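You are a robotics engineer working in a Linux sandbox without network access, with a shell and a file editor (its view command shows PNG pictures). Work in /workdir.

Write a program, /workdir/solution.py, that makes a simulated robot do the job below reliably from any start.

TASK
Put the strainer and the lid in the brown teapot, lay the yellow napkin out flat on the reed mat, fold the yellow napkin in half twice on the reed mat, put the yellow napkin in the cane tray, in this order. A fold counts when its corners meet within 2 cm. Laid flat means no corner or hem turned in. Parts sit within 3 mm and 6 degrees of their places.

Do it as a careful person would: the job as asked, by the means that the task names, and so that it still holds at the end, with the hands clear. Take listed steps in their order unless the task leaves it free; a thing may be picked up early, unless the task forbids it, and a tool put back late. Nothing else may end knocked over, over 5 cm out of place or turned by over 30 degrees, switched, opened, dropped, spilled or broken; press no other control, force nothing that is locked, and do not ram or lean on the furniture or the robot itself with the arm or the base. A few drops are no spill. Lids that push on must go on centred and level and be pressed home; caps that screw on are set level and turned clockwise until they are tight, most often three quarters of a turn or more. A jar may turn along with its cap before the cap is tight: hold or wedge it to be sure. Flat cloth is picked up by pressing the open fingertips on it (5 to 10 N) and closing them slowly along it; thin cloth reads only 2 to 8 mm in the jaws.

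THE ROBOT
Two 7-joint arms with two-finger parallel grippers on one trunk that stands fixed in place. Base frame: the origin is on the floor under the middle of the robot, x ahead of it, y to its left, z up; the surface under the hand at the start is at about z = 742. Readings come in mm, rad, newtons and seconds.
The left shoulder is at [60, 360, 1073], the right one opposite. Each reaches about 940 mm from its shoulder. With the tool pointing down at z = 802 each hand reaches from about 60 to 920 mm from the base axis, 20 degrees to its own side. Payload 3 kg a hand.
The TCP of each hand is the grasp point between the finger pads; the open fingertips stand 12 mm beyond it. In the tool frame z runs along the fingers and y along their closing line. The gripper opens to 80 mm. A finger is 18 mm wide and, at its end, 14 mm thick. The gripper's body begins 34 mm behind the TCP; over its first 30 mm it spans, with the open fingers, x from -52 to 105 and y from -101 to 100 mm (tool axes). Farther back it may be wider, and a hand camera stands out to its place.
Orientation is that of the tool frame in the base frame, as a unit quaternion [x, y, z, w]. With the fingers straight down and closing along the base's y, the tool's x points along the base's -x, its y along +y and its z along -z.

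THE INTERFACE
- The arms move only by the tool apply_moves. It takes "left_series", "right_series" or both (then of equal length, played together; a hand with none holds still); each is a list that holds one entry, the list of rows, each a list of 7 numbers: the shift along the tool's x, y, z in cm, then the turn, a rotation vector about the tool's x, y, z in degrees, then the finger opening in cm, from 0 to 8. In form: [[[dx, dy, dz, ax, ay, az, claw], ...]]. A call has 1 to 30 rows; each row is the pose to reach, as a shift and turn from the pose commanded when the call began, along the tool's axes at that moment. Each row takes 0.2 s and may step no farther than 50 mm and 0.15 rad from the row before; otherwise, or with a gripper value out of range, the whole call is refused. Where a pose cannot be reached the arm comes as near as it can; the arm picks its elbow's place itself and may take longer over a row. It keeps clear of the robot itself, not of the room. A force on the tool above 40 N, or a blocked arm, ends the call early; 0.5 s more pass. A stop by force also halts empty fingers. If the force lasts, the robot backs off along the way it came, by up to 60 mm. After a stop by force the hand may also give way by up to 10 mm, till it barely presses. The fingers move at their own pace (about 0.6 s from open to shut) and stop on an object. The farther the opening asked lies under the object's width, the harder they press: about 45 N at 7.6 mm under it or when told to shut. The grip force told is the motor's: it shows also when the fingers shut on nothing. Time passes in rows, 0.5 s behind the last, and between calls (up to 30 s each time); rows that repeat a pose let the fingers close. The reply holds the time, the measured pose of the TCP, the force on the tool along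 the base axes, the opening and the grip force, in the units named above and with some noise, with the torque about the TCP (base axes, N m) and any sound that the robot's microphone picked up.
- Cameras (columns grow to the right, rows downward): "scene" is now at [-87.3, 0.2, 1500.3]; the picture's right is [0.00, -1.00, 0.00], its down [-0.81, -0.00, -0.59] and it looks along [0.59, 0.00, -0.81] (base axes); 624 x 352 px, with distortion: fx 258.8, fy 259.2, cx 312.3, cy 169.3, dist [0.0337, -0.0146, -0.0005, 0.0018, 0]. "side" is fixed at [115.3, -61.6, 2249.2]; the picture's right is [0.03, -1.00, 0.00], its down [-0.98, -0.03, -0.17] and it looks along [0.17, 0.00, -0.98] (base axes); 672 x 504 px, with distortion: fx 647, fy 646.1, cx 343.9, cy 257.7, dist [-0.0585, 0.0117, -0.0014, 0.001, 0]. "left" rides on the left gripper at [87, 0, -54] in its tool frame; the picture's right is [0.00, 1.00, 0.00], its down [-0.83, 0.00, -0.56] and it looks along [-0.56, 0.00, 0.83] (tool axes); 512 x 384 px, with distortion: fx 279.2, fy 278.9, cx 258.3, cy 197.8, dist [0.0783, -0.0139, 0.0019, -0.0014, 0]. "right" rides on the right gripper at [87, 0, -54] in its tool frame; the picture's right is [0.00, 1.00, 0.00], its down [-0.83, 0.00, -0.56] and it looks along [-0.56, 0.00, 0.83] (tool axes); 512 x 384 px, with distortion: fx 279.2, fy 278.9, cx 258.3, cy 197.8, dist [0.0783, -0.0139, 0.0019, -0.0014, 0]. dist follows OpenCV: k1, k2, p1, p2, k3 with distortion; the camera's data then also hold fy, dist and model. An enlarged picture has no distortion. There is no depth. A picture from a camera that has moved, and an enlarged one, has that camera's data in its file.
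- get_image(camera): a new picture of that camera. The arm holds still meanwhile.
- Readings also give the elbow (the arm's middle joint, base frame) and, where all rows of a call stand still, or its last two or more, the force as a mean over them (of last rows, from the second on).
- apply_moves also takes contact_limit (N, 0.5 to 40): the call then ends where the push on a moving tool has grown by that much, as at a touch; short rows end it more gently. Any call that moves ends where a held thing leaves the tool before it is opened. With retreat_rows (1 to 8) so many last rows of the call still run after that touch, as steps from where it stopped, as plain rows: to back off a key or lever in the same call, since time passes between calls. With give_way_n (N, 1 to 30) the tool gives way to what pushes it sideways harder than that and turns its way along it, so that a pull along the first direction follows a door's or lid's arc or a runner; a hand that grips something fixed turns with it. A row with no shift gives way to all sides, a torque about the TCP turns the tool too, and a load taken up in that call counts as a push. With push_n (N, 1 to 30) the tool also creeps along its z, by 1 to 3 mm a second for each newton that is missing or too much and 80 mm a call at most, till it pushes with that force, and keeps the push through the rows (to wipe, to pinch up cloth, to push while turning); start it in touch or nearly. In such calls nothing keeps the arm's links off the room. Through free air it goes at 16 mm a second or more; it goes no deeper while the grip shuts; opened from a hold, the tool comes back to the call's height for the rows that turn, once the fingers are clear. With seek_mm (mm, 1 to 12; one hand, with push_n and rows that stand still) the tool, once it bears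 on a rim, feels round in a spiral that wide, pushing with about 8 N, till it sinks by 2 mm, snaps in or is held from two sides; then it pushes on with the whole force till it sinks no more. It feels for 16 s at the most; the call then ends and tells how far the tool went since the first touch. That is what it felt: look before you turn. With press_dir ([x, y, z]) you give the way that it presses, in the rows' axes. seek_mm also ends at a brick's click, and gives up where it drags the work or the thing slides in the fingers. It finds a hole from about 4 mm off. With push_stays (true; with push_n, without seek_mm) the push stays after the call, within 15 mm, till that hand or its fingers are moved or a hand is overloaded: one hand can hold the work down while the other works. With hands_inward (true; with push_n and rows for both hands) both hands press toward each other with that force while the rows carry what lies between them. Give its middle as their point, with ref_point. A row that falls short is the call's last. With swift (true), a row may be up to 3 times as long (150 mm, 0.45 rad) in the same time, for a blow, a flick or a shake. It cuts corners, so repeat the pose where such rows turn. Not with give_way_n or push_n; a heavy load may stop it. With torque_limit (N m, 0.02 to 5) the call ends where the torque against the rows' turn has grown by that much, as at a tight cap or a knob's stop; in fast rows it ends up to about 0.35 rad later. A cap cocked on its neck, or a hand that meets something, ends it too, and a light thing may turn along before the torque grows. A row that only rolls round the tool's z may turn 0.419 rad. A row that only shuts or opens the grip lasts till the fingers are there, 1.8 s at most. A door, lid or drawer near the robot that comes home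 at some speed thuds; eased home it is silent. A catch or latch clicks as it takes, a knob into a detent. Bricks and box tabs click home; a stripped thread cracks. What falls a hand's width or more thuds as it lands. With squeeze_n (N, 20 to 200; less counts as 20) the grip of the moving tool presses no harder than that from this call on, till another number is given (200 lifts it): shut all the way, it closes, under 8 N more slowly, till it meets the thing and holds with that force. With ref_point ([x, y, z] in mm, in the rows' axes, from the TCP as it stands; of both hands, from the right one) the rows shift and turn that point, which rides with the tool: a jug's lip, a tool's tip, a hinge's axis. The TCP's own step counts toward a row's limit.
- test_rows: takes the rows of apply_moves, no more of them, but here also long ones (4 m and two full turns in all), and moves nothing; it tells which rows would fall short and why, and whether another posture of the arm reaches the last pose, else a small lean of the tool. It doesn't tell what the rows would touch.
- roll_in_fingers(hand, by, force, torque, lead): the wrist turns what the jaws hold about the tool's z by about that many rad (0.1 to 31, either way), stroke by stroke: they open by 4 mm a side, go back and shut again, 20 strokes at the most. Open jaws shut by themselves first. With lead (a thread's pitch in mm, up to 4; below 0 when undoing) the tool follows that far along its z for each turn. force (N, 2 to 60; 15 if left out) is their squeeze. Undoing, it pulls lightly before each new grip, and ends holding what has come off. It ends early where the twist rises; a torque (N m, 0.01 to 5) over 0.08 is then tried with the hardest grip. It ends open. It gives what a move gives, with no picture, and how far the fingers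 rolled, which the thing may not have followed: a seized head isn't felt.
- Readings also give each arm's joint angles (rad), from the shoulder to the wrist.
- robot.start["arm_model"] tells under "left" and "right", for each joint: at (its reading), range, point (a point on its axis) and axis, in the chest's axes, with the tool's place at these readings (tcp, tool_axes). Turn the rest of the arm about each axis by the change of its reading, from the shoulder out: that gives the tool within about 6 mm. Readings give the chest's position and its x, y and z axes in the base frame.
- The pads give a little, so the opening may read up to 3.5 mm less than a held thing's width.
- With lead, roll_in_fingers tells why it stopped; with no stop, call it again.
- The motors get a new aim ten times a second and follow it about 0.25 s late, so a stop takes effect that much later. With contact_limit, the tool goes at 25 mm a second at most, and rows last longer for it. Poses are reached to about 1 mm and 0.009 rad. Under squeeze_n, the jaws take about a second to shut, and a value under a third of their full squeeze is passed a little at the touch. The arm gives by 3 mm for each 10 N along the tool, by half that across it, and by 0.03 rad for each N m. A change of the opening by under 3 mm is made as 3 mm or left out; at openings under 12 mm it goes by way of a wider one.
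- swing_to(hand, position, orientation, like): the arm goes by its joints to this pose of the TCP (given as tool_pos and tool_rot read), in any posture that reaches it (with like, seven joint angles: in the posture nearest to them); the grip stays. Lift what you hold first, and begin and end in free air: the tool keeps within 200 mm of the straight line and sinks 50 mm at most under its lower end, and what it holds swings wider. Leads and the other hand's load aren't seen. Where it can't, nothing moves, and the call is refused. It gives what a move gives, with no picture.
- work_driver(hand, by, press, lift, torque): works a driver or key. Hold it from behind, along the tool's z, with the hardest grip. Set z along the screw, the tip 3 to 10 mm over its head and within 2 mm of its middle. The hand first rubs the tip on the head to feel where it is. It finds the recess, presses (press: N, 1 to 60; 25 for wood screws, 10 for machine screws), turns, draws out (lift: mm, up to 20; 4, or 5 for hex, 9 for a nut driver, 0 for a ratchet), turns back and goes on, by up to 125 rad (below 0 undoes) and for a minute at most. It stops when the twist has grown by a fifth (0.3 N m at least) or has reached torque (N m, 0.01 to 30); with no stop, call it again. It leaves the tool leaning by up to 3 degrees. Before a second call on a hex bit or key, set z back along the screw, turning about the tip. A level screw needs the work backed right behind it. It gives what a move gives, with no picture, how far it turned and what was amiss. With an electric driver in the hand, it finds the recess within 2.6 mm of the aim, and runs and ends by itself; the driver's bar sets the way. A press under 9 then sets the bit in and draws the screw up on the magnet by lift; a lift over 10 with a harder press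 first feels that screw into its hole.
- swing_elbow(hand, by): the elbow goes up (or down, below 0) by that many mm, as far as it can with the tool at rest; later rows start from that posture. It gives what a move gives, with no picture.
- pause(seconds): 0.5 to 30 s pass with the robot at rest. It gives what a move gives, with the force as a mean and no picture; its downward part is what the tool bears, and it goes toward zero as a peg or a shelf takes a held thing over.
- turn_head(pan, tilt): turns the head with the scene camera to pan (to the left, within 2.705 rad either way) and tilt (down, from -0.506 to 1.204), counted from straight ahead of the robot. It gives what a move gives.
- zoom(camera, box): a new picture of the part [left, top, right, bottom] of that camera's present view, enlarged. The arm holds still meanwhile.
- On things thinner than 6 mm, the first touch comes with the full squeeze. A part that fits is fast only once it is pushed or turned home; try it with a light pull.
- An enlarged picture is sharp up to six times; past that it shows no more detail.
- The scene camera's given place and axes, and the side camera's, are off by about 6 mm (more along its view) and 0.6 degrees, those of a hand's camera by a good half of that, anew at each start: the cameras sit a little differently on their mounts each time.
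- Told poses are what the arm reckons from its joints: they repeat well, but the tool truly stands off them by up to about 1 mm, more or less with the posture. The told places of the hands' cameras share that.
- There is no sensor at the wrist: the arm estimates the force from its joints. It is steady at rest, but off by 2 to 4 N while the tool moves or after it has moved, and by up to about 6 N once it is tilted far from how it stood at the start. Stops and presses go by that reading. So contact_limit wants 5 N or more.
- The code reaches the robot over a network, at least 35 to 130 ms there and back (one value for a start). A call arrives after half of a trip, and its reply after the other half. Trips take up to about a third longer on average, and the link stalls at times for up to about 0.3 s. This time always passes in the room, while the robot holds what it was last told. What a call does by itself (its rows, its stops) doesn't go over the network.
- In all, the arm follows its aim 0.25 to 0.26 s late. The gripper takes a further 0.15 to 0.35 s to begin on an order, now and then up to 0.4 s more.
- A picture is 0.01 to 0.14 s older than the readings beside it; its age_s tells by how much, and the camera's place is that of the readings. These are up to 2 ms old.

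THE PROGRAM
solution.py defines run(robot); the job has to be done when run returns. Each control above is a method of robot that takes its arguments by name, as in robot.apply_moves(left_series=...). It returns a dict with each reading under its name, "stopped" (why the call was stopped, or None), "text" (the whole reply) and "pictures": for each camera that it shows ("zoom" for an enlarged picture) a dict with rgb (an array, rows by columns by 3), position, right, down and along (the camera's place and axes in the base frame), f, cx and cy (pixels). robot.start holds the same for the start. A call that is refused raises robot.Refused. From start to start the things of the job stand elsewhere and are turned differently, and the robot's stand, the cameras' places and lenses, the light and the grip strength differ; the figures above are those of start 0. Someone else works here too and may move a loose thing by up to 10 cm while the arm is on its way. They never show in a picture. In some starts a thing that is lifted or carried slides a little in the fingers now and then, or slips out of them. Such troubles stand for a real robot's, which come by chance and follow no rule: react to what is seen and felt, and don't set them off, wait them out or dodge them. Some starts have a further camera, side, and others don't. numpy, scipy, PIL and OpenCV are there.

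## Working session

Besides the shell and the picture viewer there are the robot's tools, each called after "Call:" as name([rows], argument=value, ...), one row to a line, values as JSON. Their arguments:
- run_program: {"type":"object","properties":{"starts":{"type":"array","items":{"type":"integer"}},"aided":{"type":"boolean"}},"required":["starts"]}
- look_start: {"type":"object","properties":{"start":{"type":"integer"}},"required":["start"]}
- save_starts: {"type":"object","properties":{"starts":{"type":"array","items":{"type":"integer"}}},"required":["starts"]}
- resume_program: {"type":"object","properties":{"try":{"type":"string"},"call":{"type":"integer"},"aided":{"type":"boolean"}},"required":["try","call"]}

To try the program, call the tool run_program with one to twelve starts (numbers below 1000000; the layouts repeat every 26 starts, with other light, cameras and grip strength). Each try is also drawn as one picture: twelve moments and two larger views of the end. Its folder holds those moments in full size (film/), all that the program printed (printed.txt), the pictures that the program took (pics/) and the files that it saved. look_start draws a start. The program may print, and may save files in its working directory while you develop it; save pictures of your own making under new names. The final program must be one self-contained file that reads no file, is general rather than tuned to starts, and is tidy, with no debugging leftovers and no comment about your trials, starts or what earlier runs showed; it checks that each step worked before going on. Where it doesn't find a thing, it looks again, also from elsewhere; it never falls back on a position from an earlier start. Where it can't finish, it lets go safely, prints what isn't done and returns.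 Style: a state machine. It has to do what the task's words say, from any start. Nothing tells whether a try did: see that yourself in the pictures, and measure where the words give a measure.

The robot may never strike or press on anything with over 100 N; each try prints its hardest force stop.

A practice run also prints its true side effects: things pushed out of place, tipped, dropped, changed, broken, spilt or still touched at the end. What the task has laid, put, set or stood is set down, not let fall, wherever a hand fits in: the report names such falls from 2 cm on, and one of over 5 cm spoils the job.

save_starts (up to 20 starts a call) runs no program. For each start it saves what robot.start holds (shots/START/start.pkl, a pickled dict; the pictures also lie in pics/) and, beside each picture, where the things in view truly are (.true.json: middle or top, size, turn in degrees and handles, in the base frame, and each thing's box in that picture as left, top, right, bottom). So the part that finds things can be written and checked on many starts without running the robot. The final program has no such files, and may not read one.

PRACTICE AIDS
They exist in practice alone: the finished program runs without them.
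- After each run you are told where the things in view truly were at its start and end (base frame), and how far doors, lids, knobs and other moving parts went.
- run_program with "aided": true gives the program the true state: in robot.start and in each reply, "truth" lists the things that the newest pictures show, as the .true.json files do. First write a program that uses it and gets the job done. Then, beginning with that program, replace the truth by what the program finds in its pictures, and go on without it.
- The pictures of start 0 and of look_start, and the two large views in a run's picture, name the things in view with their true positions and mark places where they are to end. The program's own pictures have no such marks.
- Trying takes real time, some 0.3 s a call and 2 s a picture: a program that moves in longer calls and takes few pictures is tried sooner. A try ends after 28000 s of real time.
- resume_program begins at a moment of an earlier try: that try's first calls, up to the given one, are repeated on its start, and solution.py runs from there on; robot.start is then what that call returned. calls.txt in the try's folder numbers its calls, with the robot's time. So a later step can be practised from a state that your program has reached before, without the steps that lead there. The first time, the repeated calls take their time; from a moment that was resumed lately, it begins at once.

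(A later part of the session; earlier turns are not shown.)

```bash
cd /workdir; cat dev/p_teapot.py; cat dev/p_job.py
```

```text
# ---------------------------------------------------------------- the strainer and the lid

class TeapotStates:
    """The left hand fetches a part to the mat, the right hand seats it in the teapot."""

    LOW_CARRY = 16.0

    def find_part(self):
        self.count("finding the " + self.part.name, 10)
        for place in self.table.places(self.spot):
            view = self.eyes.view(self.eyes.go_over(at(place, MAT_Z)))
            self.spot = find_round(view, self.part.look, place, 330, self.table.floor, self.table.pot)
            if self.spot is not None:
                self.note_clutter(view, place)
                return self.pick_part
        raise Stuck(f"the {self.part.name} was not found standing on the table")

    def note_clutter(self, view, place):
        """Notes what a carried part has to keep clear of, as (point, room, height)."""
        napkin = self.table.napkin_in(view, place, 380, 2.0)
        lid = find_round(view, LID.look, place, 330, self.table.floor, self.table.pot) if self.part is STRAINER else None
        if napkin.found:
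            self.napkin_at = napkin.middle
            self.clutter["napkin"] = [(point, 45.0, 65.0) for point in napkin.edge[::15]]
        if lid is not None:
            self.clutter["lid"] = [(lid[:2], 85.0, LID.height)]

    def lift_over(self, points):
        """How high a part has to be carried along these points."""
        heights = [height for things in self.clutter.values() for point, room, height in things
                   if np.linalg.norm(points - point, axis=1).min() < room]
        return self.LOW_CARRY + max(heights + [TRAY_RIM_Z - TABLE_Z] * int(self.table.in_tray(points, 35).any()), default=0.0)

    def grasp_point(self, spot, rotation):
        return spot + (self.part.grip - 6) * UP - 6 * rotation[:, 2] + 6 * rotation[2, 0] * rotation[:, 0]

    def choose_hand(self):
        """The right hand, held as the teapot needs it, if it reaches the part so; else the left."""
        rotation = self.arms.leaned("right", at(self.table.pot, 840), tool(90))
        if self.arms.spare("right", self.grasp_point(self.spot, rotation), rotation) > 0:
            return "right", rotation
        bearing = self.arms.bearing("left", self.spot)
        options = [tool(bearing)] + [tool(bearing - 180, -tilt) for tilt in range(4, 49, 2)]
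        return "left", next((r for r in options if self.arms.spare("left", self.grasp_point(self.spot, r), r) > -6), options[-1])

    def pick_part(self):
        self.count("gripping the " + self.part.name, 14)
        arms, part = self.arms, self.part
        self.hand, rotation = hand, _ = self.choose_hand()
        hover, back = self.grasp_point(self.spot, rotation) - 75 * rotation[:, 2], -rotation[:, 2]
        above = at(hover, max(hover[2], SAFE_HEIGHT))
        arms.travel({hand: To(above, arms.leaned(hand, above, rotation), part.claw),
                     other(hand): self.eyes.parked(other(hand), self.spot)})
        arms.move({hand: [To(hover, rotation)]}, rest=1)
        seen = self.see_part(hand, 75)
        if seen is None:
            return self.find_part
        moved, self.spot = dist(seen, self.spot), seen
        if moved > 25:
            return self.pick_part
        grasp = self.grasp_point(seen, rotation)
        grasp += at(unit(back[:2]), 0) * np.clip(-arms.spare(hand, grasp, rotation) - 18, 0, 14)
        arms.move({hand: [To(grasp + 30 * back, step=25)]})
        arrived = arms.move({hand: [To(grasp, step=5)]}, contact_limit=7)
        still = self.see_part(hand, 45, least=0.26)
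        if arrived and still is not None and dist(still, seen) < 8:
            offset = seen - arms.pose(hand)[0]
            self.foot = offset - rotation[:, 1] * (offset @ rotation[:, 1])
            arms.move({hand: [To(claw=0.0), To()]}, squeeze_n=25)
            if self.holds_part():
                return self.seat_part if hand == "right" else self.set_part_on_mat
        self.let_part_go()
        return self.pick_part

    def on_pot(self, spot):
        return dist(spot[:2], self.table.pot) < 30

    def see_part(self, hand, half, **options):
        view = self.eyes.close_up(hand, self.spot + self.part.look.height * UP, half)
        if self.on_pot(self.spot):
            return self.lid_on_pot(view)
        return find_round(view, self.part.look, self.spot, half, self.table.floor, self.table.pot, **options)

    def lid_on_pot(self, view):
        """The foot of the lid on the teapot, by its knob or else by its rim."""
        found = (find_round(view, look, self.table.pot, 25, lambda _: LID.seat, least=least) for look, least in ((KNOB, 0.6), (SEATED_LID, 0.35)))
        return next((foot for foot in found if foot is not None), None)

    def holds_part(self):
        return abs(self.arms.opening(self.hand) - self.part.width) < 3

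    def let_part_go(self):
        position, rotation = self.arms.aim[self.hand]
        self.arms.move({self.hand: [To(claw=self.part.claw), To(), To(position - 70 * rotation[:, 2], step=25)]}, squeeze_n=200)

    def carry(self, *feet, step=28.0, **options):
        """Takes the part's foot through these points. True if it is still in the fingers."""
        self.arms.move({self.hand: [To(foot - self.foot, step=step) for foot in feet]}, **options)
        self.spot = self.arms.pose(self.hand)[0] + self.foot
        return self.holds_part()

    def part_slipped(self):
        self.arms.move({self.hand: [To(self.arms.shifted(self.hand, 50 * UP), step=25)]}, squeeze_n=200)
        return self.check_seat if dist(self.spot[:2], self.table.pot) < 90 else self.find_part

    def set_part_on_mat(self):
        """Puts the part down where both hands reach it."""
        def way(goal):
            return np.linspace(start[:2], goal, 25)

        start = self.spot
        goals = [self.table.mat + (x, y) for x in range(-150, 151, 30) for y in range(-60, 151, 30)]
        goal = min(goals, key=lambda g: dist(g, (590, -20)) + 3 * self.lift_over(way(g)) + 30 * self.lift_over(g[None]))
        height = TABLE_Z + self.lift_over(way(goal))
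        if not (self.carry(at(start[:2] + 5 * unit(goal - start[:2]), height), step=12)
                and self.carry(at(goal, height), at(goal, MAT_Z + 13))
                and self.carry(at(goal, MAT_Z - 5), step=4, contact_limit=5)):
            return self.part_slipped
        self.let_part_go()
        self.spot = at(goal, MAT_Z)
        return self.pick_part

    def seat_part(self):
        """Carries the part low to the teapot, looks at its mouth, and lowers the part until it bears."""
        part, table = self.part, self.table
        start, over = self.spot, (825.0 if part is STRAINER else STRAINER.seat + STRAINER.height) + 20
        gate = table.pot + unit(start[:2] - table.pot) * min(210, dist(start[:2], table.pot))
        low = max(TABLE_Z + self.lift_over(np.linspace(start[:2], gate, 25)), start[2] + self.LOW_CARRY)
        if not (self.carry(at(start, low), step=12) and self.carry(at(gate, low), at(gate, over))):
            return self.part_slipped
        for _ in range(2):
            if not self.carry(at(table.pot + (0, 50), over), rest=1):
                return self.part_slipped
            pot = table.pot_in(self.eyes.close_up("right", at(table.pot, over - 22), 60), table.pot, 60)
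            if pot is None:
                break
            table.pot = pot
            if not self.carry(at(pot, over - 2), step=20):
                return self.part_slipped
            self.arms.settle("right")
            aim = self.arms.aim["right"][0] + self.foot
            if not self.carry(at(aim, part.seat - 6), step=5, contact_limit=6):
                return self.part_slipped
            if -4 < self.spot[2] - part.seat < (20 if part is STRAINER else 4.5):
                self.let_part_go()
                return self.check_seat
            if not self.carry(at(aim, over), step=12):
                return self.part_slipped
        return self.put_part_back if self.carry(at(table.pot + (0, 210), over)) else self.part_slipped

    def put_part_back(self):
        following = self.set_part_on_mat()
        self.table.find_tray()
        return following

    def check_seat(self):
        table = self.table
        view = self.eyes.close_up(self.eyes.go_over(at(table.pot, 840), "right", 90, 170), at(table.pot, 840), 70)
        ring = find_round(view, STRAINER.look, table.pot, 70, lambda _: STRAINER.seat)
        if self.part is STRAINER and ring is not None:
            table.pot, self.part = ring[:2], LID
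            self.spot = None
            self.clutter.pop("lid", None)
            self.done("put the strainer in the teapot")
            return self.find_part
        lid = self.lid_on_pot(view) if self.part is LID and ring is None else None
        if lid is None:
            return self.find_part
        if dist(lid[:2], table.pot) > 2.6:
            self.spot = lid
            return self.pick_part
        self.done("put the lid on the teapot")
        return self.spread


# ---------------------------------------------------------------- the job

class Job(TeapotStates, SpreadStates, FoldStates):
    """Each state is a method that does one step and returns the next state, or None at the end."""

    STEPS = ("put the strainer in the teapot", "put the lid on the teapot", "lay the napkin out flat",
             "fold the napkin in half twice", "put the napkin in the tray")
    PATIENCE, OVERTIME = 3000.0, 450.0  # seconds by the computer's clock; the overtime is for folds that are under way

    def __init__(self, robot):
        self.began = time.monotonic()
        self.arms = Arms(robot)
        self.eyes = Eyes(self.arms)
        self.table = Table(self.arms, self.eyes)
        self.chance = np.random.default_rng(0)
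        self.tries, self.steps_done = Counter(), 0
        self.part, self.spot, self.foot, self.hand, self.clutter = STRAINER, None, None, None, {}
        self.napkin, self.napkin_at, self.plan = None, None, None
        self.held, self.stalls, self.widest, self.misses = [], 0, 0.0, 0
        self.quad, self.flaw, self.worst, self.cures = None, None, 0, np.zeros(8, int)
        self.setbacks = Counter()  # what has gone wrong in sliding the napkin and in taking up an edge
        self.last_slide = np.zeros(5)
        self.creases = []  # for each fold made, the way from the napkin's middle to the crease
        self.gap = 0.0  # between the corners of the folded napkin

    def time_left(self):
        return self.began + self.PATIENCE - time.monotonic()

    def count(self, what, limit):
        self.tries[what] += 1
        if self.tries[what] > limit or self.time_left() < -self.OVERTIME * bool(self.creases):
            raise Stuck(f"{what} did not work")

    def done(self, step):
        self.steps_done = self.STEPS.index(step) + 1

    def undo(self, step):
        self.steps_done = self.STEPS.index(step)

    def survey(self):
        self.table.find_mat()
        self.table.find_tray()
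        return self.find_part

    def withdraw(self):
        """Sets down what a hand may still have and takes both hands away."""
        for hand in HANDS:
            if self.arms.claw[hand] == 0:
                if self.arms.opening(hand) > 0.8:
                    self.arms.move({hand: [To(at(self.arms.aim[hand][0], MAT_Z + 20), step=5)]}, contact_limit=5)
                self.arms.move({hand: [To(claw=80.0), To()]})
        self.arms.travel({hand: self.eyes.parked(hand, (0, 0)) for hand in HANDS})

    def work(self):
        state = self.survey
        try:
            while state:
                print(f"{self.arms.reading['t']:.0f} s: {state.__name__.replace('_', ' ')}")
                state = state()
        except (Stuck, self.arms.robot.Refused) as trouble:
            print(f"Stopped: {trouble}.")
        self.withdraw()
        left = self.STEPS[self.steps_done:]
        if not left and self.gap > PACKET_GAP:
            left = (f"bring the napkin's corners within {PACKET_GAP:.0f} mm",)
        print("Not done: " + "; ".join(left) + "." if left else "All steps are done.")


def run(robot):
    Job(robot).work()
```

```bash
cd /workdir; ls runs/088_start1049 runs/088_start1049/pics runs/088_start1052/pics; cut -c1-260 runs/088_start1049/calls.txt | sed -n 1,140p
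```

```text
runs/088_start1049:
calls.txt
film
film.png
pics
printed.txt
solution.py

runs/088_start1049/pics:
000_left.json
000_left.png
000_right.json
000_right.png
000_scene.json
000_scene.png
000_side.json
000_side.png
001_scene.json
001_scene.png
003_right.json
003_right.png
006_right.json
006_right.png
008_left.json
008_left.png
011_left.json
011_left.png
013_right.json
013_right.png
016_left.json
016_left.png
019_zoom.json
019_zoom.png
023_zoom.json
023_zoom.png
034_zoom.json
034_zoom.png
038_zoom.json
038_zoom.png
045_left.json
045_left.png
049_zoom.json
049_zoom.png
052_zoom.json
052_zoom.png
061_right.json
061_right.png
065_zoom.json
065_zoom.png
068_zoom.json
068_zoom.png
077_right.json
077_right.png
081_zoom.json
081_zoom.png
084_zoom.json
084_zoom.png
093_right.json
093_right.png
095_left.json
095_left.png
098_right.json
098_right.png
100_right.json
100_right.png
102_left.json
102_left.png
105_left.json
105_left.png
107_right.json
107_right.png

runs/088_start1052/pics:
000_left.json
000_left.png
000_right.json
000_right.png
000_scene.json
000_scene.png
000_side.json
000_side.png
001_scene.json
001_scene.png
003_right.json
003_right.png
006_right.json
006_right.png
008_left.json
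008_left.png
011_left.json
011_left.png
013_right.json
013_right.png
016_left.json
016_left.png
019_zoom.json
019_zoom.png
023_zoom.json
023_zoom.png
027_zoom.json
027_zoom.png
031_zoom.json
031_zoom.png
034_zoom.json
034_zoom.png
042_left.json
042_left.png
045_zoom.json
045_zoom.png
049_zoom.json
049_zoom.png
059_left.json
059_left.png
061_left.json
061_left.png
064_left.json
064_left.png
066_right.json
066_right.png
069_left.json
069_left.png
071_left.json
071_left.png
074_left.json
074_left.png
1 0.1 s get_image
2 2.2 s apply_moves
3 2.2 s get_image
4 5.6 s apply_moves
5 5.7 s get_image
6 9.6 s apply_moves
7 9.6 s get_image
8 13.2 s apply_moves
9 13.3 s get_image
10 17.1 s apply_moves
11 17.1 s get_image
12 20.7 s apply_moves
13 20.7 s get_image
14 23.2 s apply_moves
15 24.2 s apply_moves
16 24.2 s zoom
17 25.2 s apply_moves
18 26.9 s apply_moves
19 27.0 s zoom
20 28.9 s apply_moves
21 29.9 s apply_moves
22 33.0 s apply_moves
23 34.6 s apply_moves
24 36.5 s apply_moves
25 40.6 s apply_moves
26 42.2 s swing_to
27 43.1 s apply_moves
28 43.2 s zoom
29 44.1 s apply_moves
30 45.9 s apply_moves
31 45.9 s zoom
32 47.9 s apply_moves
33 49.0 s apply_moves
34 49.9 s apply_moves
35 53.1 s apply_moves
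36 53.8 s swing_to
37 53.9 s get_image
38 57.4 s apply_moves
39 58.3 s apply_moves
40 58.4 s zoom
41 59.4 s apply_moves
42 61.1 s apply_moves
43 61.1 s zoom
44 63.3 s apply_moves
45 64.2 s apply_moves
46 65.5 s apply_moves
47 66.5 s apply_moves
48 70.4 s apply_moves
49 71.2 s swing_to
50 71.2 s get_image
51 75.4 s apply_moves
52 76.3 s apply_moves
53 76.4 s zoom
54 77.3 s apply_moves
55 79.1 s apply_moves
56 79.1 s zoom
57 81.1 s apply_moves
58 82.0 s apply_moves
59 84.2 s apply_moves
60 85.1 s apply_moves
61 89.1 s apply_moves
62 89.8 s swing_to
63 89.8 s get_image
64 94.1 s apply_moves
65 95.0 s apply_moves
66 95.1 s zoom
67 96.1 s apply_moves
68 97.8 s apply_moves
69 97.9 s zoom
70 100.0 s apply_moves
71 101.0 s apply_moves
72 102.6 s apply_moves
73 103.5 s apply_moves
74 107.5 s apply_moves
75 108.2 s swing_to
76 108.3 s get_image
77 111.1 s apply_moves
78 111.2 s get_image
79 114.4 s apply_moves
80 114.5 s get_image
81 117.4 s apply_moves
82 117.4 s get_image
83 120.2 s apply_moves
84 120.3 s get_image
85 122.8 s apply_moves
86 122.9 s get_image
87 125.6 s apply_moves
88 125.6 s get_image
89 128.4 s apply_moves
```

View /workdir/runs/088_start1049/film.png

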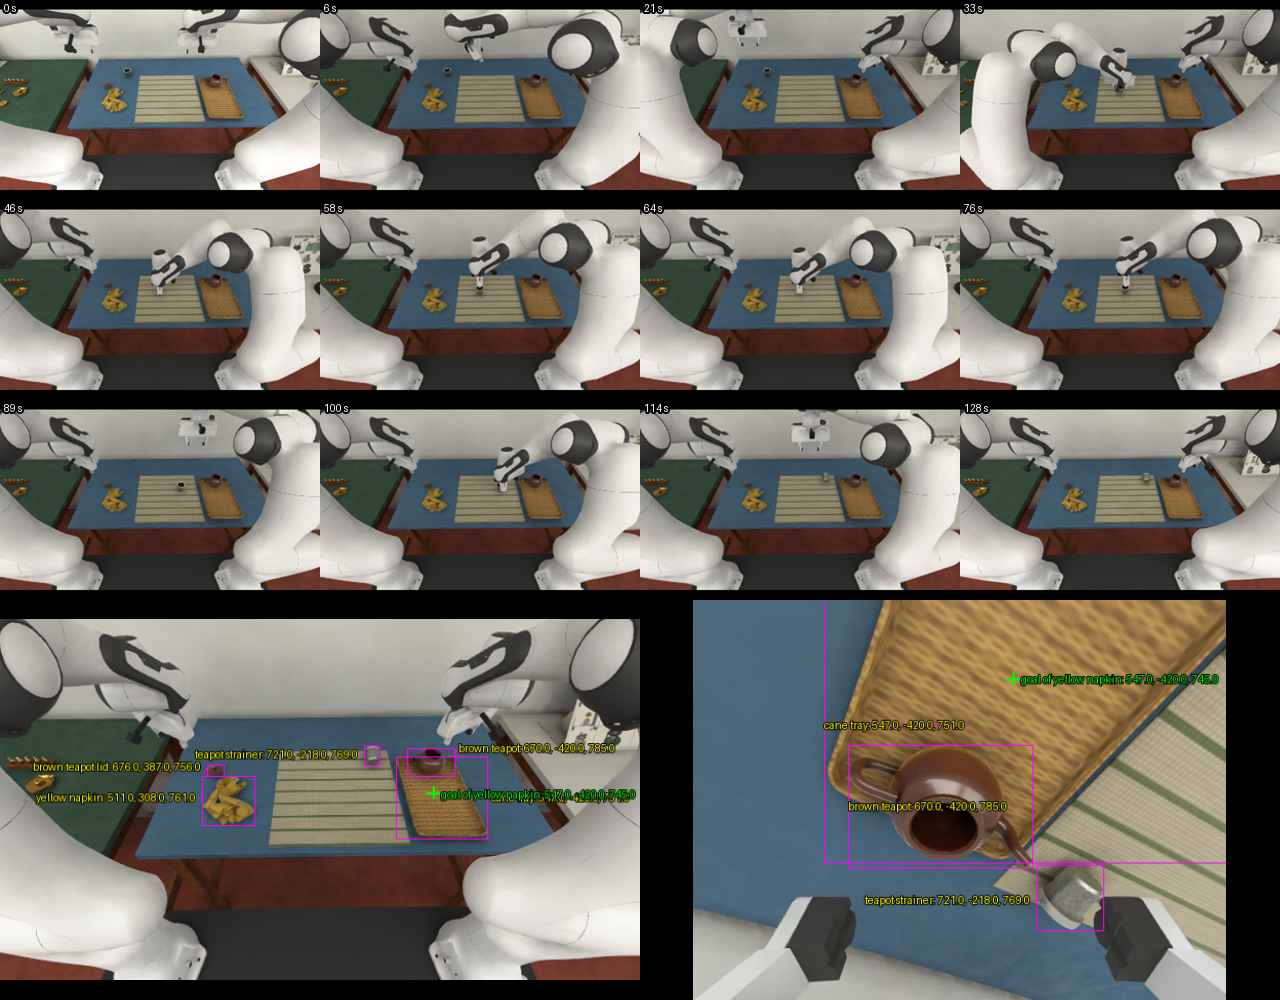

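View /workdir/runs/088_start1052/film.png

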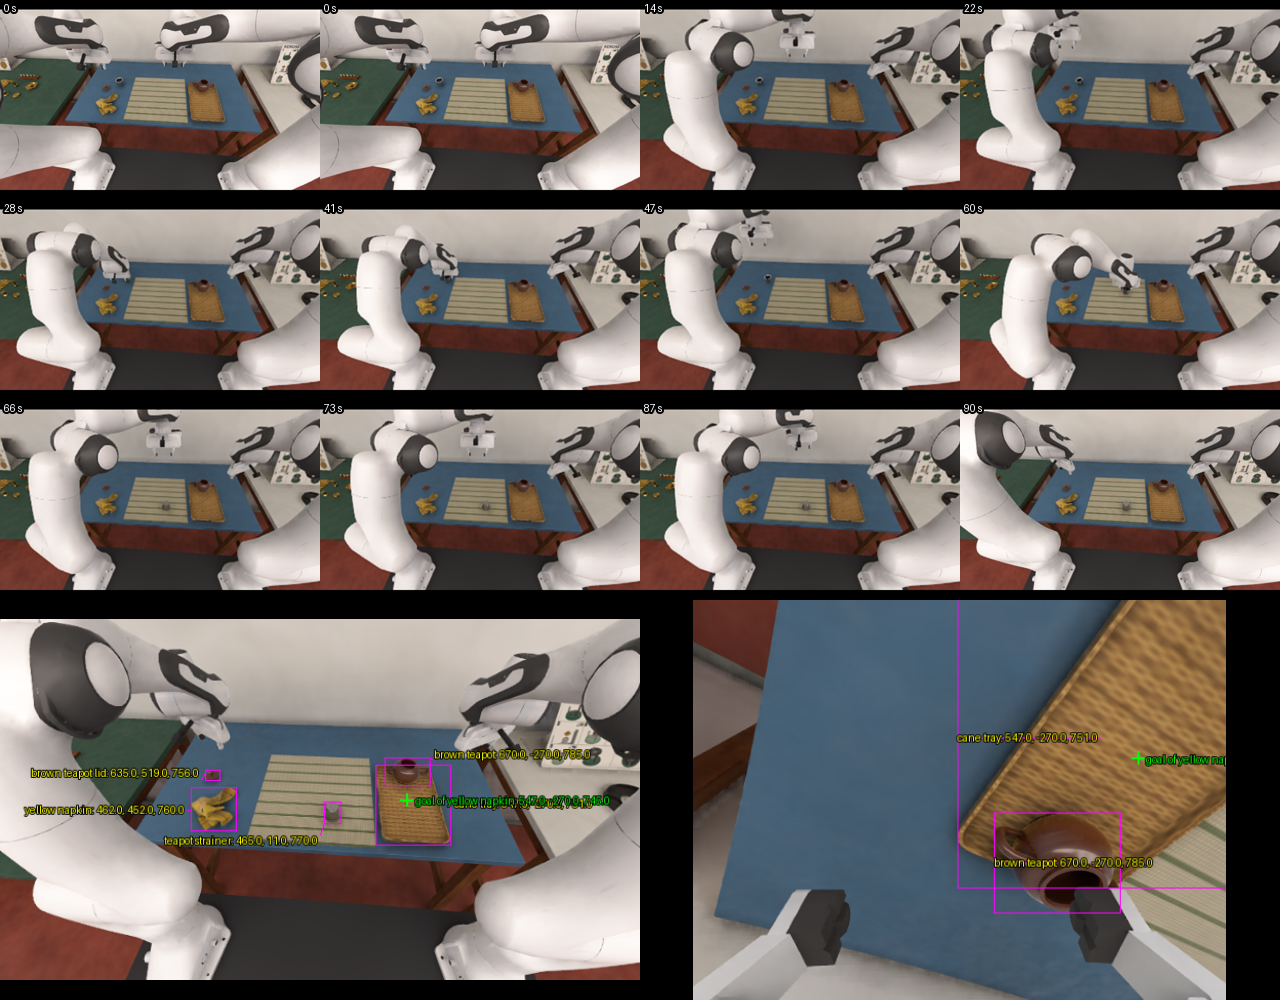

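```bash
cd /workdir; python3 - <<'E'
from PIL import Image
import os
fs=['088_start1049/pics/'+x for x in ['034_zoom','038_zoom','049_zoom','052_zoom','084_zoom','093_right']]+['088_start1052/pics/'+x for x in ['023_zoom','034_zoom','045_zoom','049_zoom','059_left','061_left']]
W=Image.new('RGB',(4*400,3*320))
for i,f in enumerate(fs):
    im=Image.open('runs/'+f+'.png').convert('RGB'); im.thumbnail((400,320)); W.paste(im,((i%4)*400,(i//4)*320))
W.save('/tmp/slip.png')
E
cat dev/p_head.py; cat dev/p_core.py; grep -n "def find_round" -A60 dev/*.py | cut -d- -f3- | head -120
```

```text
"""Puts the strainer and the lid in the teapot, lays the napkin out flat, folds it twice and stows it in the tray.

Lengths are in mm and angles in degrees, in the robot's base frame. Job at the end of the file is the state machine.
"""
import copy
import time
from collections import Counter, namedtuple
from itertools import product

import cv2
import numpy as np
from scipy.ndimage import gaussian_filter1d, maximum_filter1d, median_filter
from scipy.optimize import least_squares
from scipy.spatial.transform import Rotation

HANDS = ("left", "right")
SIDE = {"left": 1.0, "right": -1.0}
UP = np.array([0.0, 0.0, 1.0])
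FINGERS_DOWN = np.diag([-1.0, 1.0, -1.0])
FINGERTIP = 12.0          # mm from the TCP to the end of the fingers
FINGER_WIDTH = 18.0
WRIST_BACK, WRIST_SIDE = 207.0, 88.0
ARM_SPAN = 702.0          # shoulder to wrist, a little short of the stretched arm
SAFE_HEIGHT = 890.0       # the fingers pass over everything on the table

# A stop on a hand's way. None keeps a value; step is the length of a row in mm.
To = namedtuple("To", "position rotation claw step", defaults=(None, None, None, 45.0))


# ---------------------------------------------------------------- geometry

def unit(v):
    v = np.asarray(v, float)
    return v / max(np.linalg.norm(v), 1e-9)


def dist(a, b):
    return float(np.linalg.norm(np.asarray(a, float) - np.asarray(b, float)))


def heading(v):
    return float(np.degrees(np.arctan2(v[1], v[0])))


def along(degrees):
    return np.array([np.cos(np.radians(degrees)), np.sin(np.radians(degrees))])


def wrap(degrees):
    return (degrees + 180.0) % 360.0 - 180.0


def across(v):
    """The plane vector turned a quarter to the left."""
    return np.array([-v[1], v[0]], float)


def at(xy, z):
    return np.array([xy[0], xy[1], z], float)


def turn(axis, degrees):
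    return Rotation.from_rotvec(unit(axis) * np.radians(degrees)).as_matrix()


def tool(yaw, tilt=0.0):
    """Fingers down, the camera behind them as seen along yaw; tilt swings the fingers toward yaw."""
    return turn(UP, yaw) @ turn([0, -1, 0], tilt) @ FINGERS_DOWN


def fingertip_drop(rotation, claw):
    """How far the lowest edge of the fingertips lies under the TCP."""
    return float(np.abs(rotation[2]) @ [FINGER_WIDTH / 2, claw / 2 + 7, FINGERTIP])


def other(hand):
    return HANDS[hand == "left"]


def yaw_of(rotation):
    q = Rotation.from_matrix(rotation @ FINGERS_DOWN).as_quat()
    return wrap(2 * np.degrees(np.arctan2(q[2], q[3])))


# ---------------------------------------------------------------- arms

class Arms:
    """Moves the two hands through poses given in the base frame."""

    def __init__(self, robot):
        self.robot = robot
        self.reading = dict(robot.start)
        self.aim = {h: self.pose(h) for h in HANDS}
        self.unsure = set()  # the hands whose aim is known from a reading only
        self.claw = {h: min(self.opening(h), 80.0) if self.grip(h) < 3 else 0.0 for h in HANDS}
        chest = np.array(robot.start["chest position"])
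        self.shoulder = {h: chest + robot.start["arm_model"][h]["point"][0] for h in HANDS}

    def pose(self, hand):
        return (np.array(self.reading[hand + "_tool_pos"], float),
                Rotation.from_quat(self.reading[hand + "_tool_rot"]).as_matrix())

    def opening(self, hand):
        return self.reading[hand + "_opening"]

    def grip(self, hand):
        return self.reading[hand + "_grasp_force"]

    def force(self, hand):
        return np.array(self.reading[hand + "_ft_force"], float)

    def call(self, name, **arguments):
        reply = getattr(self.robot, name)(**arguments)
        self.reading.update(reply)
        return reply

    def bearing(self, hand, point):
        return heading(np.asarray(point)[:2] - self.shoulder[hand][:2])

    def spare(self, hand, position, rotation):
        """How many mm of reach the arm has left at this pose."""
        axis = rotation[:, 2]
        d = position - WRIST_BACK * axis - self.shoulder[hand]
        lengthwise = d @ axis
        return ARM_SPAN - np.hypot(lengthwise, np.linalg.norm(d - lengthwise * axis) - WRIST_SIDE)

    def softness(self, hand, position):
        """How many times more the arm gives under a push here than it does nearer to the robot."""
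        return float(np.clip((dist(position[:2], self.shoulder[hand][:2]) / 560) ** 2, 1, 2.2))

    def leaned(self, hand, position, rotation, stretch=0.0):
        """The rotation, with the fingers swung outward as far as it takes to reach the position."""
        hinge = at(-across(along(self.bearing(hand, position))), 0)
        options = [turn(hinge, a) @ rotation for a in range(0, 61, 3)]
        spare = [self.spare(hand, position, r) + stretch for r in options]
        return next((r for r, s in zip(options, spare) if s >= 0), options[int(np.argmax(spare))])

    def roll(self, hand, position, yaw):
        """How far the wrist is rolled from the middle of its range."""
        return wrap(yaw - self.bearing(hand, position) + 45 * SIDE[hand])

    def rows(self, hand, poses):
        p0, r0 = self.aim[hand]
        return [[float(v) for v in (*(r0.T @ (p - p0) / 10),
                                    *Rotation.from_matrix(r0.T @ r).as_rotvec(degrees=True), claw / 10)]
                for p, r, claw in poses]

    def unwound(self, hand, position, rotation):
        """A pose as six numbers that blend without taking the wrist through its end stop."""
        yaw = yaw_of(rotation)
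        lean = Rotation.from_matrix(turn(UP, -yaw) @ rotation @ FINGERS_DOWN).as_rotvec(degrees=True)
        yaw = self.roll(hand, position, yaw) + self.bearing(hand, position) - 45 * SIDE[hand]
        return np.r_[position, yaw, lean[:2]]

    def trace(self, ways):
        """Cuts the ways of the hands into rows of equal number."""
        now = {h: To(*self.aim[h], self.claw[h]) for h in ways}
        poses = {h: [] for h in ways}
        for k in range(max(map(len, ways.values()))):
            ends, count = {}, 1
            for h, way in ways.items():
                goal = To(*(old if new is None else new for old, new in zip(now[h], way[min(k, len(way) - 1)])))
                ends[h] = self.unwound(h, *now[h][:2]), self.unwound(h, *goal[:2])
                change = ends[h][1] - ends[h][0]
                count = max(count, int(np.ceil(np.linalg.norm(change[:3]) / goal.step)),
                            int(np.ceil((abs(change[3]) + np.linalg.norm(change[4:])) / 8.4)))
                now[h] = goal
            for h in ways:
                for v in np.linspace(*ends[h], count + 1)[1:]:
                    lean = Rotation.from_rotvec([v[4], v[5], 0], degrees=True).as_matrix()
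                    poses[h].append((v[:3], turn(UP, v[3]) @ lean @ FINGERS_DOWN, now[h].claw))
        return poses

    def move(self, ways, rest=0, lead=False, **options):
        """Plays the ways together. True if every hand got to the end of its way.

        The fingers answer later than the arm; with lead they get their orders a row early.
        """
        poses = {h: p + p[-1:] * rest for h, p in self.trace(ways).items()}
        if lead:
            poses = {h: [(*now[:2], then[2]) for now, then in zip(p, p[1:] + p[-1:])] for h, p in poses.items()}
        for first in range(0, len(next(iter(poses.values()))), 30):
            part = {h: p[first:first + 30] for h, p in poses.items()}
            reply = self.call("apply_moves", **{h + "_series": [self.rows(h, p)] for h, p in part.items()}, **options)
            arrived = not reply["stopped"]
            for h, p in part.items():
                position, rotation, self.claw[h] = p[-1]
                shift, twist = dist(self.pose(h)[0], position), Rotation.from_matrix(rotation.T @ self.pose(h)[1]).magnitude()
                off = shift > 12 or twist > 0.06
                self.aim[h] = position, rotation
                if off or reply["stopped"] or "out of reach" in reply["text"]:
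                    self.aim[h] = self.pose(h)[0], rotation if twist < 0.02 else self.pose(h)[1]
                    self.unsure.add(h)
                arrived &= not off
            if not arrived:
                return False
        return True

    def clear(self, ways):
        """True if the hands can go these ways without falling short."""
        series = {}
        for h, poses in self.trace(ways).items():
            picked = np.linspace(len(poses) - 1, 0, min(len(poses), 30)).round().astype(int)[::-1]
            series[h + "_series"] = [self.rows(h, [poses[k] for k in picked])]
        try:
            return not any("fall short" in key for key in self.robot.test_rows(**series))
        except self.robot.Refused:
            return False

    def swing(self, hand, position, rotation, **options):
        try:
            reply = self.call("swing_to", hand=hand, position=position.tolist(),
                              orientation=Rotation.from_matrix(rotation).as_quat().tolist(), **options)
        except self.robot.Refused:
            return False
        arrived = not reply["stopped"] and dist(self.pose(hand)[0], position) < 5
        self.aim[hand] = (position, rotation) if arrived else self.pose(hand)
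        self.unsure = self.unsure - {hand} if arrived else self.unsure | {hand}
        return arrived

    def unwind(self, hand):
        """A swing on the spot brings a twisted upper arm back into the plane of the arm, and makes the aim sure again."""
        joints = [float(j) for j in self.reading[hand + "_joint angles"]]
        twisted = abs(joints[2]) > 0.55 and self.aim[hand][0][2] > SAFE_HEIGHT + 30
        if twisted:
            joints[0] = -SIDE[hand] * float(np.radians(self.bearing(hand, self.aim[hand][0])))
            joints[2] = joints[4] = 0.0
        if twisted or hand in self.unsure and self.aim[hand][0][2] > SAFE_HEIGHT - 10:
            self.swing(hand, *self.aim[hand], like=joints)

    def travel(self, goals):
        """Lifts the hands off the work and apart, and takes them to their goals in free air."""
        gap = (self.aim["left"][0] - self.aim["right"][0])[:2]
        apart = at(unit(gap), 0) * max(340 - np.linalg.norm(gap), 0) / 2
        goals = {h: goal._replace(rotation=self.aim[h][1]) if goal.rotation is None else goal for h, goal in goals.items()}
        ways = {h: [To(self.raised(h, 790), step=30), To(self.raised(h, SAFE_HEIGHT) + SIDE[h] * apart), goal]
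                for h, goal in goals.items()}
        arrived = self.move(ways, rest=1)
        for hand in sorted(goals, key=lambda h: -SIDE[h] * goals[h].position[1]):
            self.unwind(hand)
            if not (arrived or self.move({hand: [To(self.raised(hand, SAFE_HEIGHT + 50)), goals[hand]]}, rest=1)):
                self.swing(hand, *goals[hand][:2])
        return all(dist(self.aim[h][0], goal.position) < 10 for h, goal in goals.items())

    def settle(self, hand):
        """Takes up what the hand is off its aim."""
        self.move({hand: [To(2 * self.aim[hand][0] - self.pose(hand)[0])]})

    def shifted(self, hand, by):
        return self.aim[hand][0] + np.asarray(by, float)

    def raised(self, hand, z):
        """Straight above the hand, no lower than z."""
        return at(self.aim[hand][0], max(self.aim[hand][0][2], z))


# ---------------------------------------------------------------- cameras

class View:
    """A picture with its camera."""

    def __init__(self, picture, gain=1.0):
        self.rgb = np.ascontiguousarray(picture["rgb"] * gain, np.float32)
        self.position = np.array(picture["position"], float)
        self.axes = np.array([picture[k] for k in ("right", "down", "along")], float)
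        self.focal = np.array([picture["f"], picture.get("fy", picture["f"])], float)
        self.centre = np.array([picture["cx"], picture["cy"]], float)
        self.distortion = np.array(picture.get("dist", np.zeros(5)), float)
        self.size = np.array(self.rgb.shape[1::-1], float)

    def remounted(self, error):
        """The same view from a camera that is shifted (mm) and turned (degrees) along its own axes."""
        view = copy.copy(self)
        view.position = self.position + error[:3] @ self.axes
        view.axes = Rotation.from_rotvec(error[3:], degrees=True).as_matrix() @ self.axes
        return view

    def pixels(self, points):
        local = (np.asarray(points, float) - self.position) @ self.axes.T
        depth = np.maximum(local[..., 2], 1e-3)
        x, y = np.clip(local[..., 0] / depth, -2, 2), np.clip(local[..., 1] / depth, -2, 2)
        k1, k2, p1, p2, k3 = self.distortion
        r = np.minimum(x * x + y * y, 3.0)
        gain = 1 + r * (k1 + r * (k2 + r * k3))
        return np.stack([x * gain + 2 * p1 * x * y + p2 * (r + 2 * x * x),
                         y * gain + 2 * p2 * x * y + p1 * (r + 2 * y * y)], -1) * self.focal + self.centre

    def rays(self, pixels):
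        flat = (np.asarray(pixels, float).reshape(-1, 2) - self.centre) / self.focal
        flat = cv2.undistortPoints(flat[:, None], np.eye(3), self.distortion)[:, 0]
        return np.c_[flat, np.ones(len(flat))] @ self.axes

    def on_plane(self, pixels, z):
        rays = self.rays(pixels)
        return self.position[:2] + rays[:, :2] * ((z - self.position[2]) / rays[:, 2])[:, None]


class Plan:
    """A view drawn onto a level plane: rows run along the base's x, columns along its y."""

    def __init__(self, view, middle, half, z, scale=1.0):
        self.origin = np.asarray(middle, float)[:2] - half
        self.scale, self.eye = scale, view.position - z * UP
        count = np.ceil(2 * np.broadcast_to(half, 2) / scale).astype(int)
        grid = np.stack(np.meshgrid(np.arange(count[0]), np.arange(count[1]), indexing="ij"), -1)
        self.grid = self.origin + grid * scale
        uv = view.pixels(np.dstack([self.grid, np.full(count, z)])).astype(np.float32)
        self.seen = ((uv > 1) & (uv < view.size - 2)).all(-1)
        self.rgb = cv2.remap(view.rgb, uv[..., 0], uv[..., 1], cv2.INTER_LINEAR)

    def points(self, pixels):
        return self.origin + np.asarray(pixels, float)[..., ::-1] * self.scale

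    def lifted(self, point, height):
        """Where a thing truly is that shows at this point but stands this high over the plane."""
        return point + (self.eye[:2] - point) * height / self.eye[2]

    def pixels(self, points):
        return ((np.asarray(points, float)[..., :2] - self.origin) / self.scale)[..., ::-1]
dev/p_eyes.py:22:def find_round(view, thing, near, half, floor, apart_from=None, least=0.45):
    """The foot of the round thing within half of near, or None; floor gives the height under a place."""
    plan = Plan(view, near, half + 36, floor(near) + thing.height, max(half / 220, 0.7))
    score = match(plan, thing.edge)
    if apart_from is not None:
        score[np.linalg.norm(plan.grid - apart_from, axis=-1) < 70] = 0
    for _ in range(4):
        spot, matched = best_place(plan, score)
        score[np.linalg.norm(plan.grid - spot, axis=-1) < 15] = 0
        middle, fitted = fit_circle(view, thing.edge, at(spot, floor(spot) + thing.height), 0.1)
        ring = np.c_[middle[:2] + thing.probe * thing.edge.normals, np.full(len(thing.edge.normals), middle[2])]
        uv = np.clip(view.pixels(ring), 0, view.size - 1).astype(int)
        brown = np.percentile(not_brown(view.rgb[uv[:, 1], uv[:, 0]]), 30) < -0.2
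        if (matched + fitted) / 2 > least and brown == thing.brown:
            return middle - thing.height * UP
    return None


class Eyes:
    """Takes the hand cameras over the table and corrects their pictures."""

    SIGHT_LINE = unit([-0.46, 0.0, 0.89])  # in the tool frame, through a part of the picture clear of the fingers

    def __init__(self, arms):
        self.arms = arms
        self.errors = {camera: np.zeros(6) for camera in (*HANDS, "scene")}
        self.gains = {camera: np.ones(3) for camera in self.errors}  # they make the mat look grey
        self.lens, self.mount = {}, {}
        for hand in HANDS:
            position, rotation = arms.pose(hand)
            self.lens[hand] = lens = View(arms.robot.start["pictures"][hand])
            self.mount[hand] = (lens.position - position) @ rotation, lens.axes @ rotation

    def view(self, camera):
        picture = self.arms.call("get_image", camera=camera)["pictures"][camera]
        return View(picture, self.gains[camera]).remounted(self.errors[camera])

    def close_up(self, hand, middle, half):
        """An enlarged view of the square about the middle."""
        position, rotation = self.arms.pose(hand)
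        lens = copy.copy(self.lens[hand])
        lens.position, lens.axes = position + rotation @ self.mount[hand][0], self.mount[hand][1] @ rotation.T
        uv = np.clip(lens.pixels(middle + half * np.array([[1, 1, 0], [1, -1, 0], [-1, 1, 0], [-1, -1, 0]])), 0, lens.size)
        if np.ptp(uv, axis=0).min() < 40:
            return self.view(hand)
        reply = self.arms.call("zoom", camera=hand, box=[int(v) for v in (*uv.min(0), *uv.max(0))])
        return View(reply["pictures"]["zoom"], self.gains[hand]).remounted(self.errors[hand])

    def station(self, hand, target, yaw, distance):
        """The pose from which the camera looks at the target as steeply as the arm allows."""
        hinge = at(-across(along(self.arms.bearing(hand, target))), 0)
        stops = []
        for lean in sorted(range(-24, 49, 3), key=abs):
            rotation = turn(hinge, lean) @ tool(yaw, -27)
            stops.append(To(target - rotation @ (self.mount[hand][0] + distance * self.SIGHT_LINE), rotation, 80.0))
        return min(stops, key=lambda stop: max(abs(self.arms.spare(hand, *stop[:2]) - 125), 110))

    def parked(self, hand, clear_of):
        """A pose on the hand's own side, well away from that place."""
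        return To(np.array([600.0, SIDE[hand] * max(440, SIDE[hand] * clear_of[1] + 430), 960.0]), tool(-30 * SIDE[hand]), 80.0)
```

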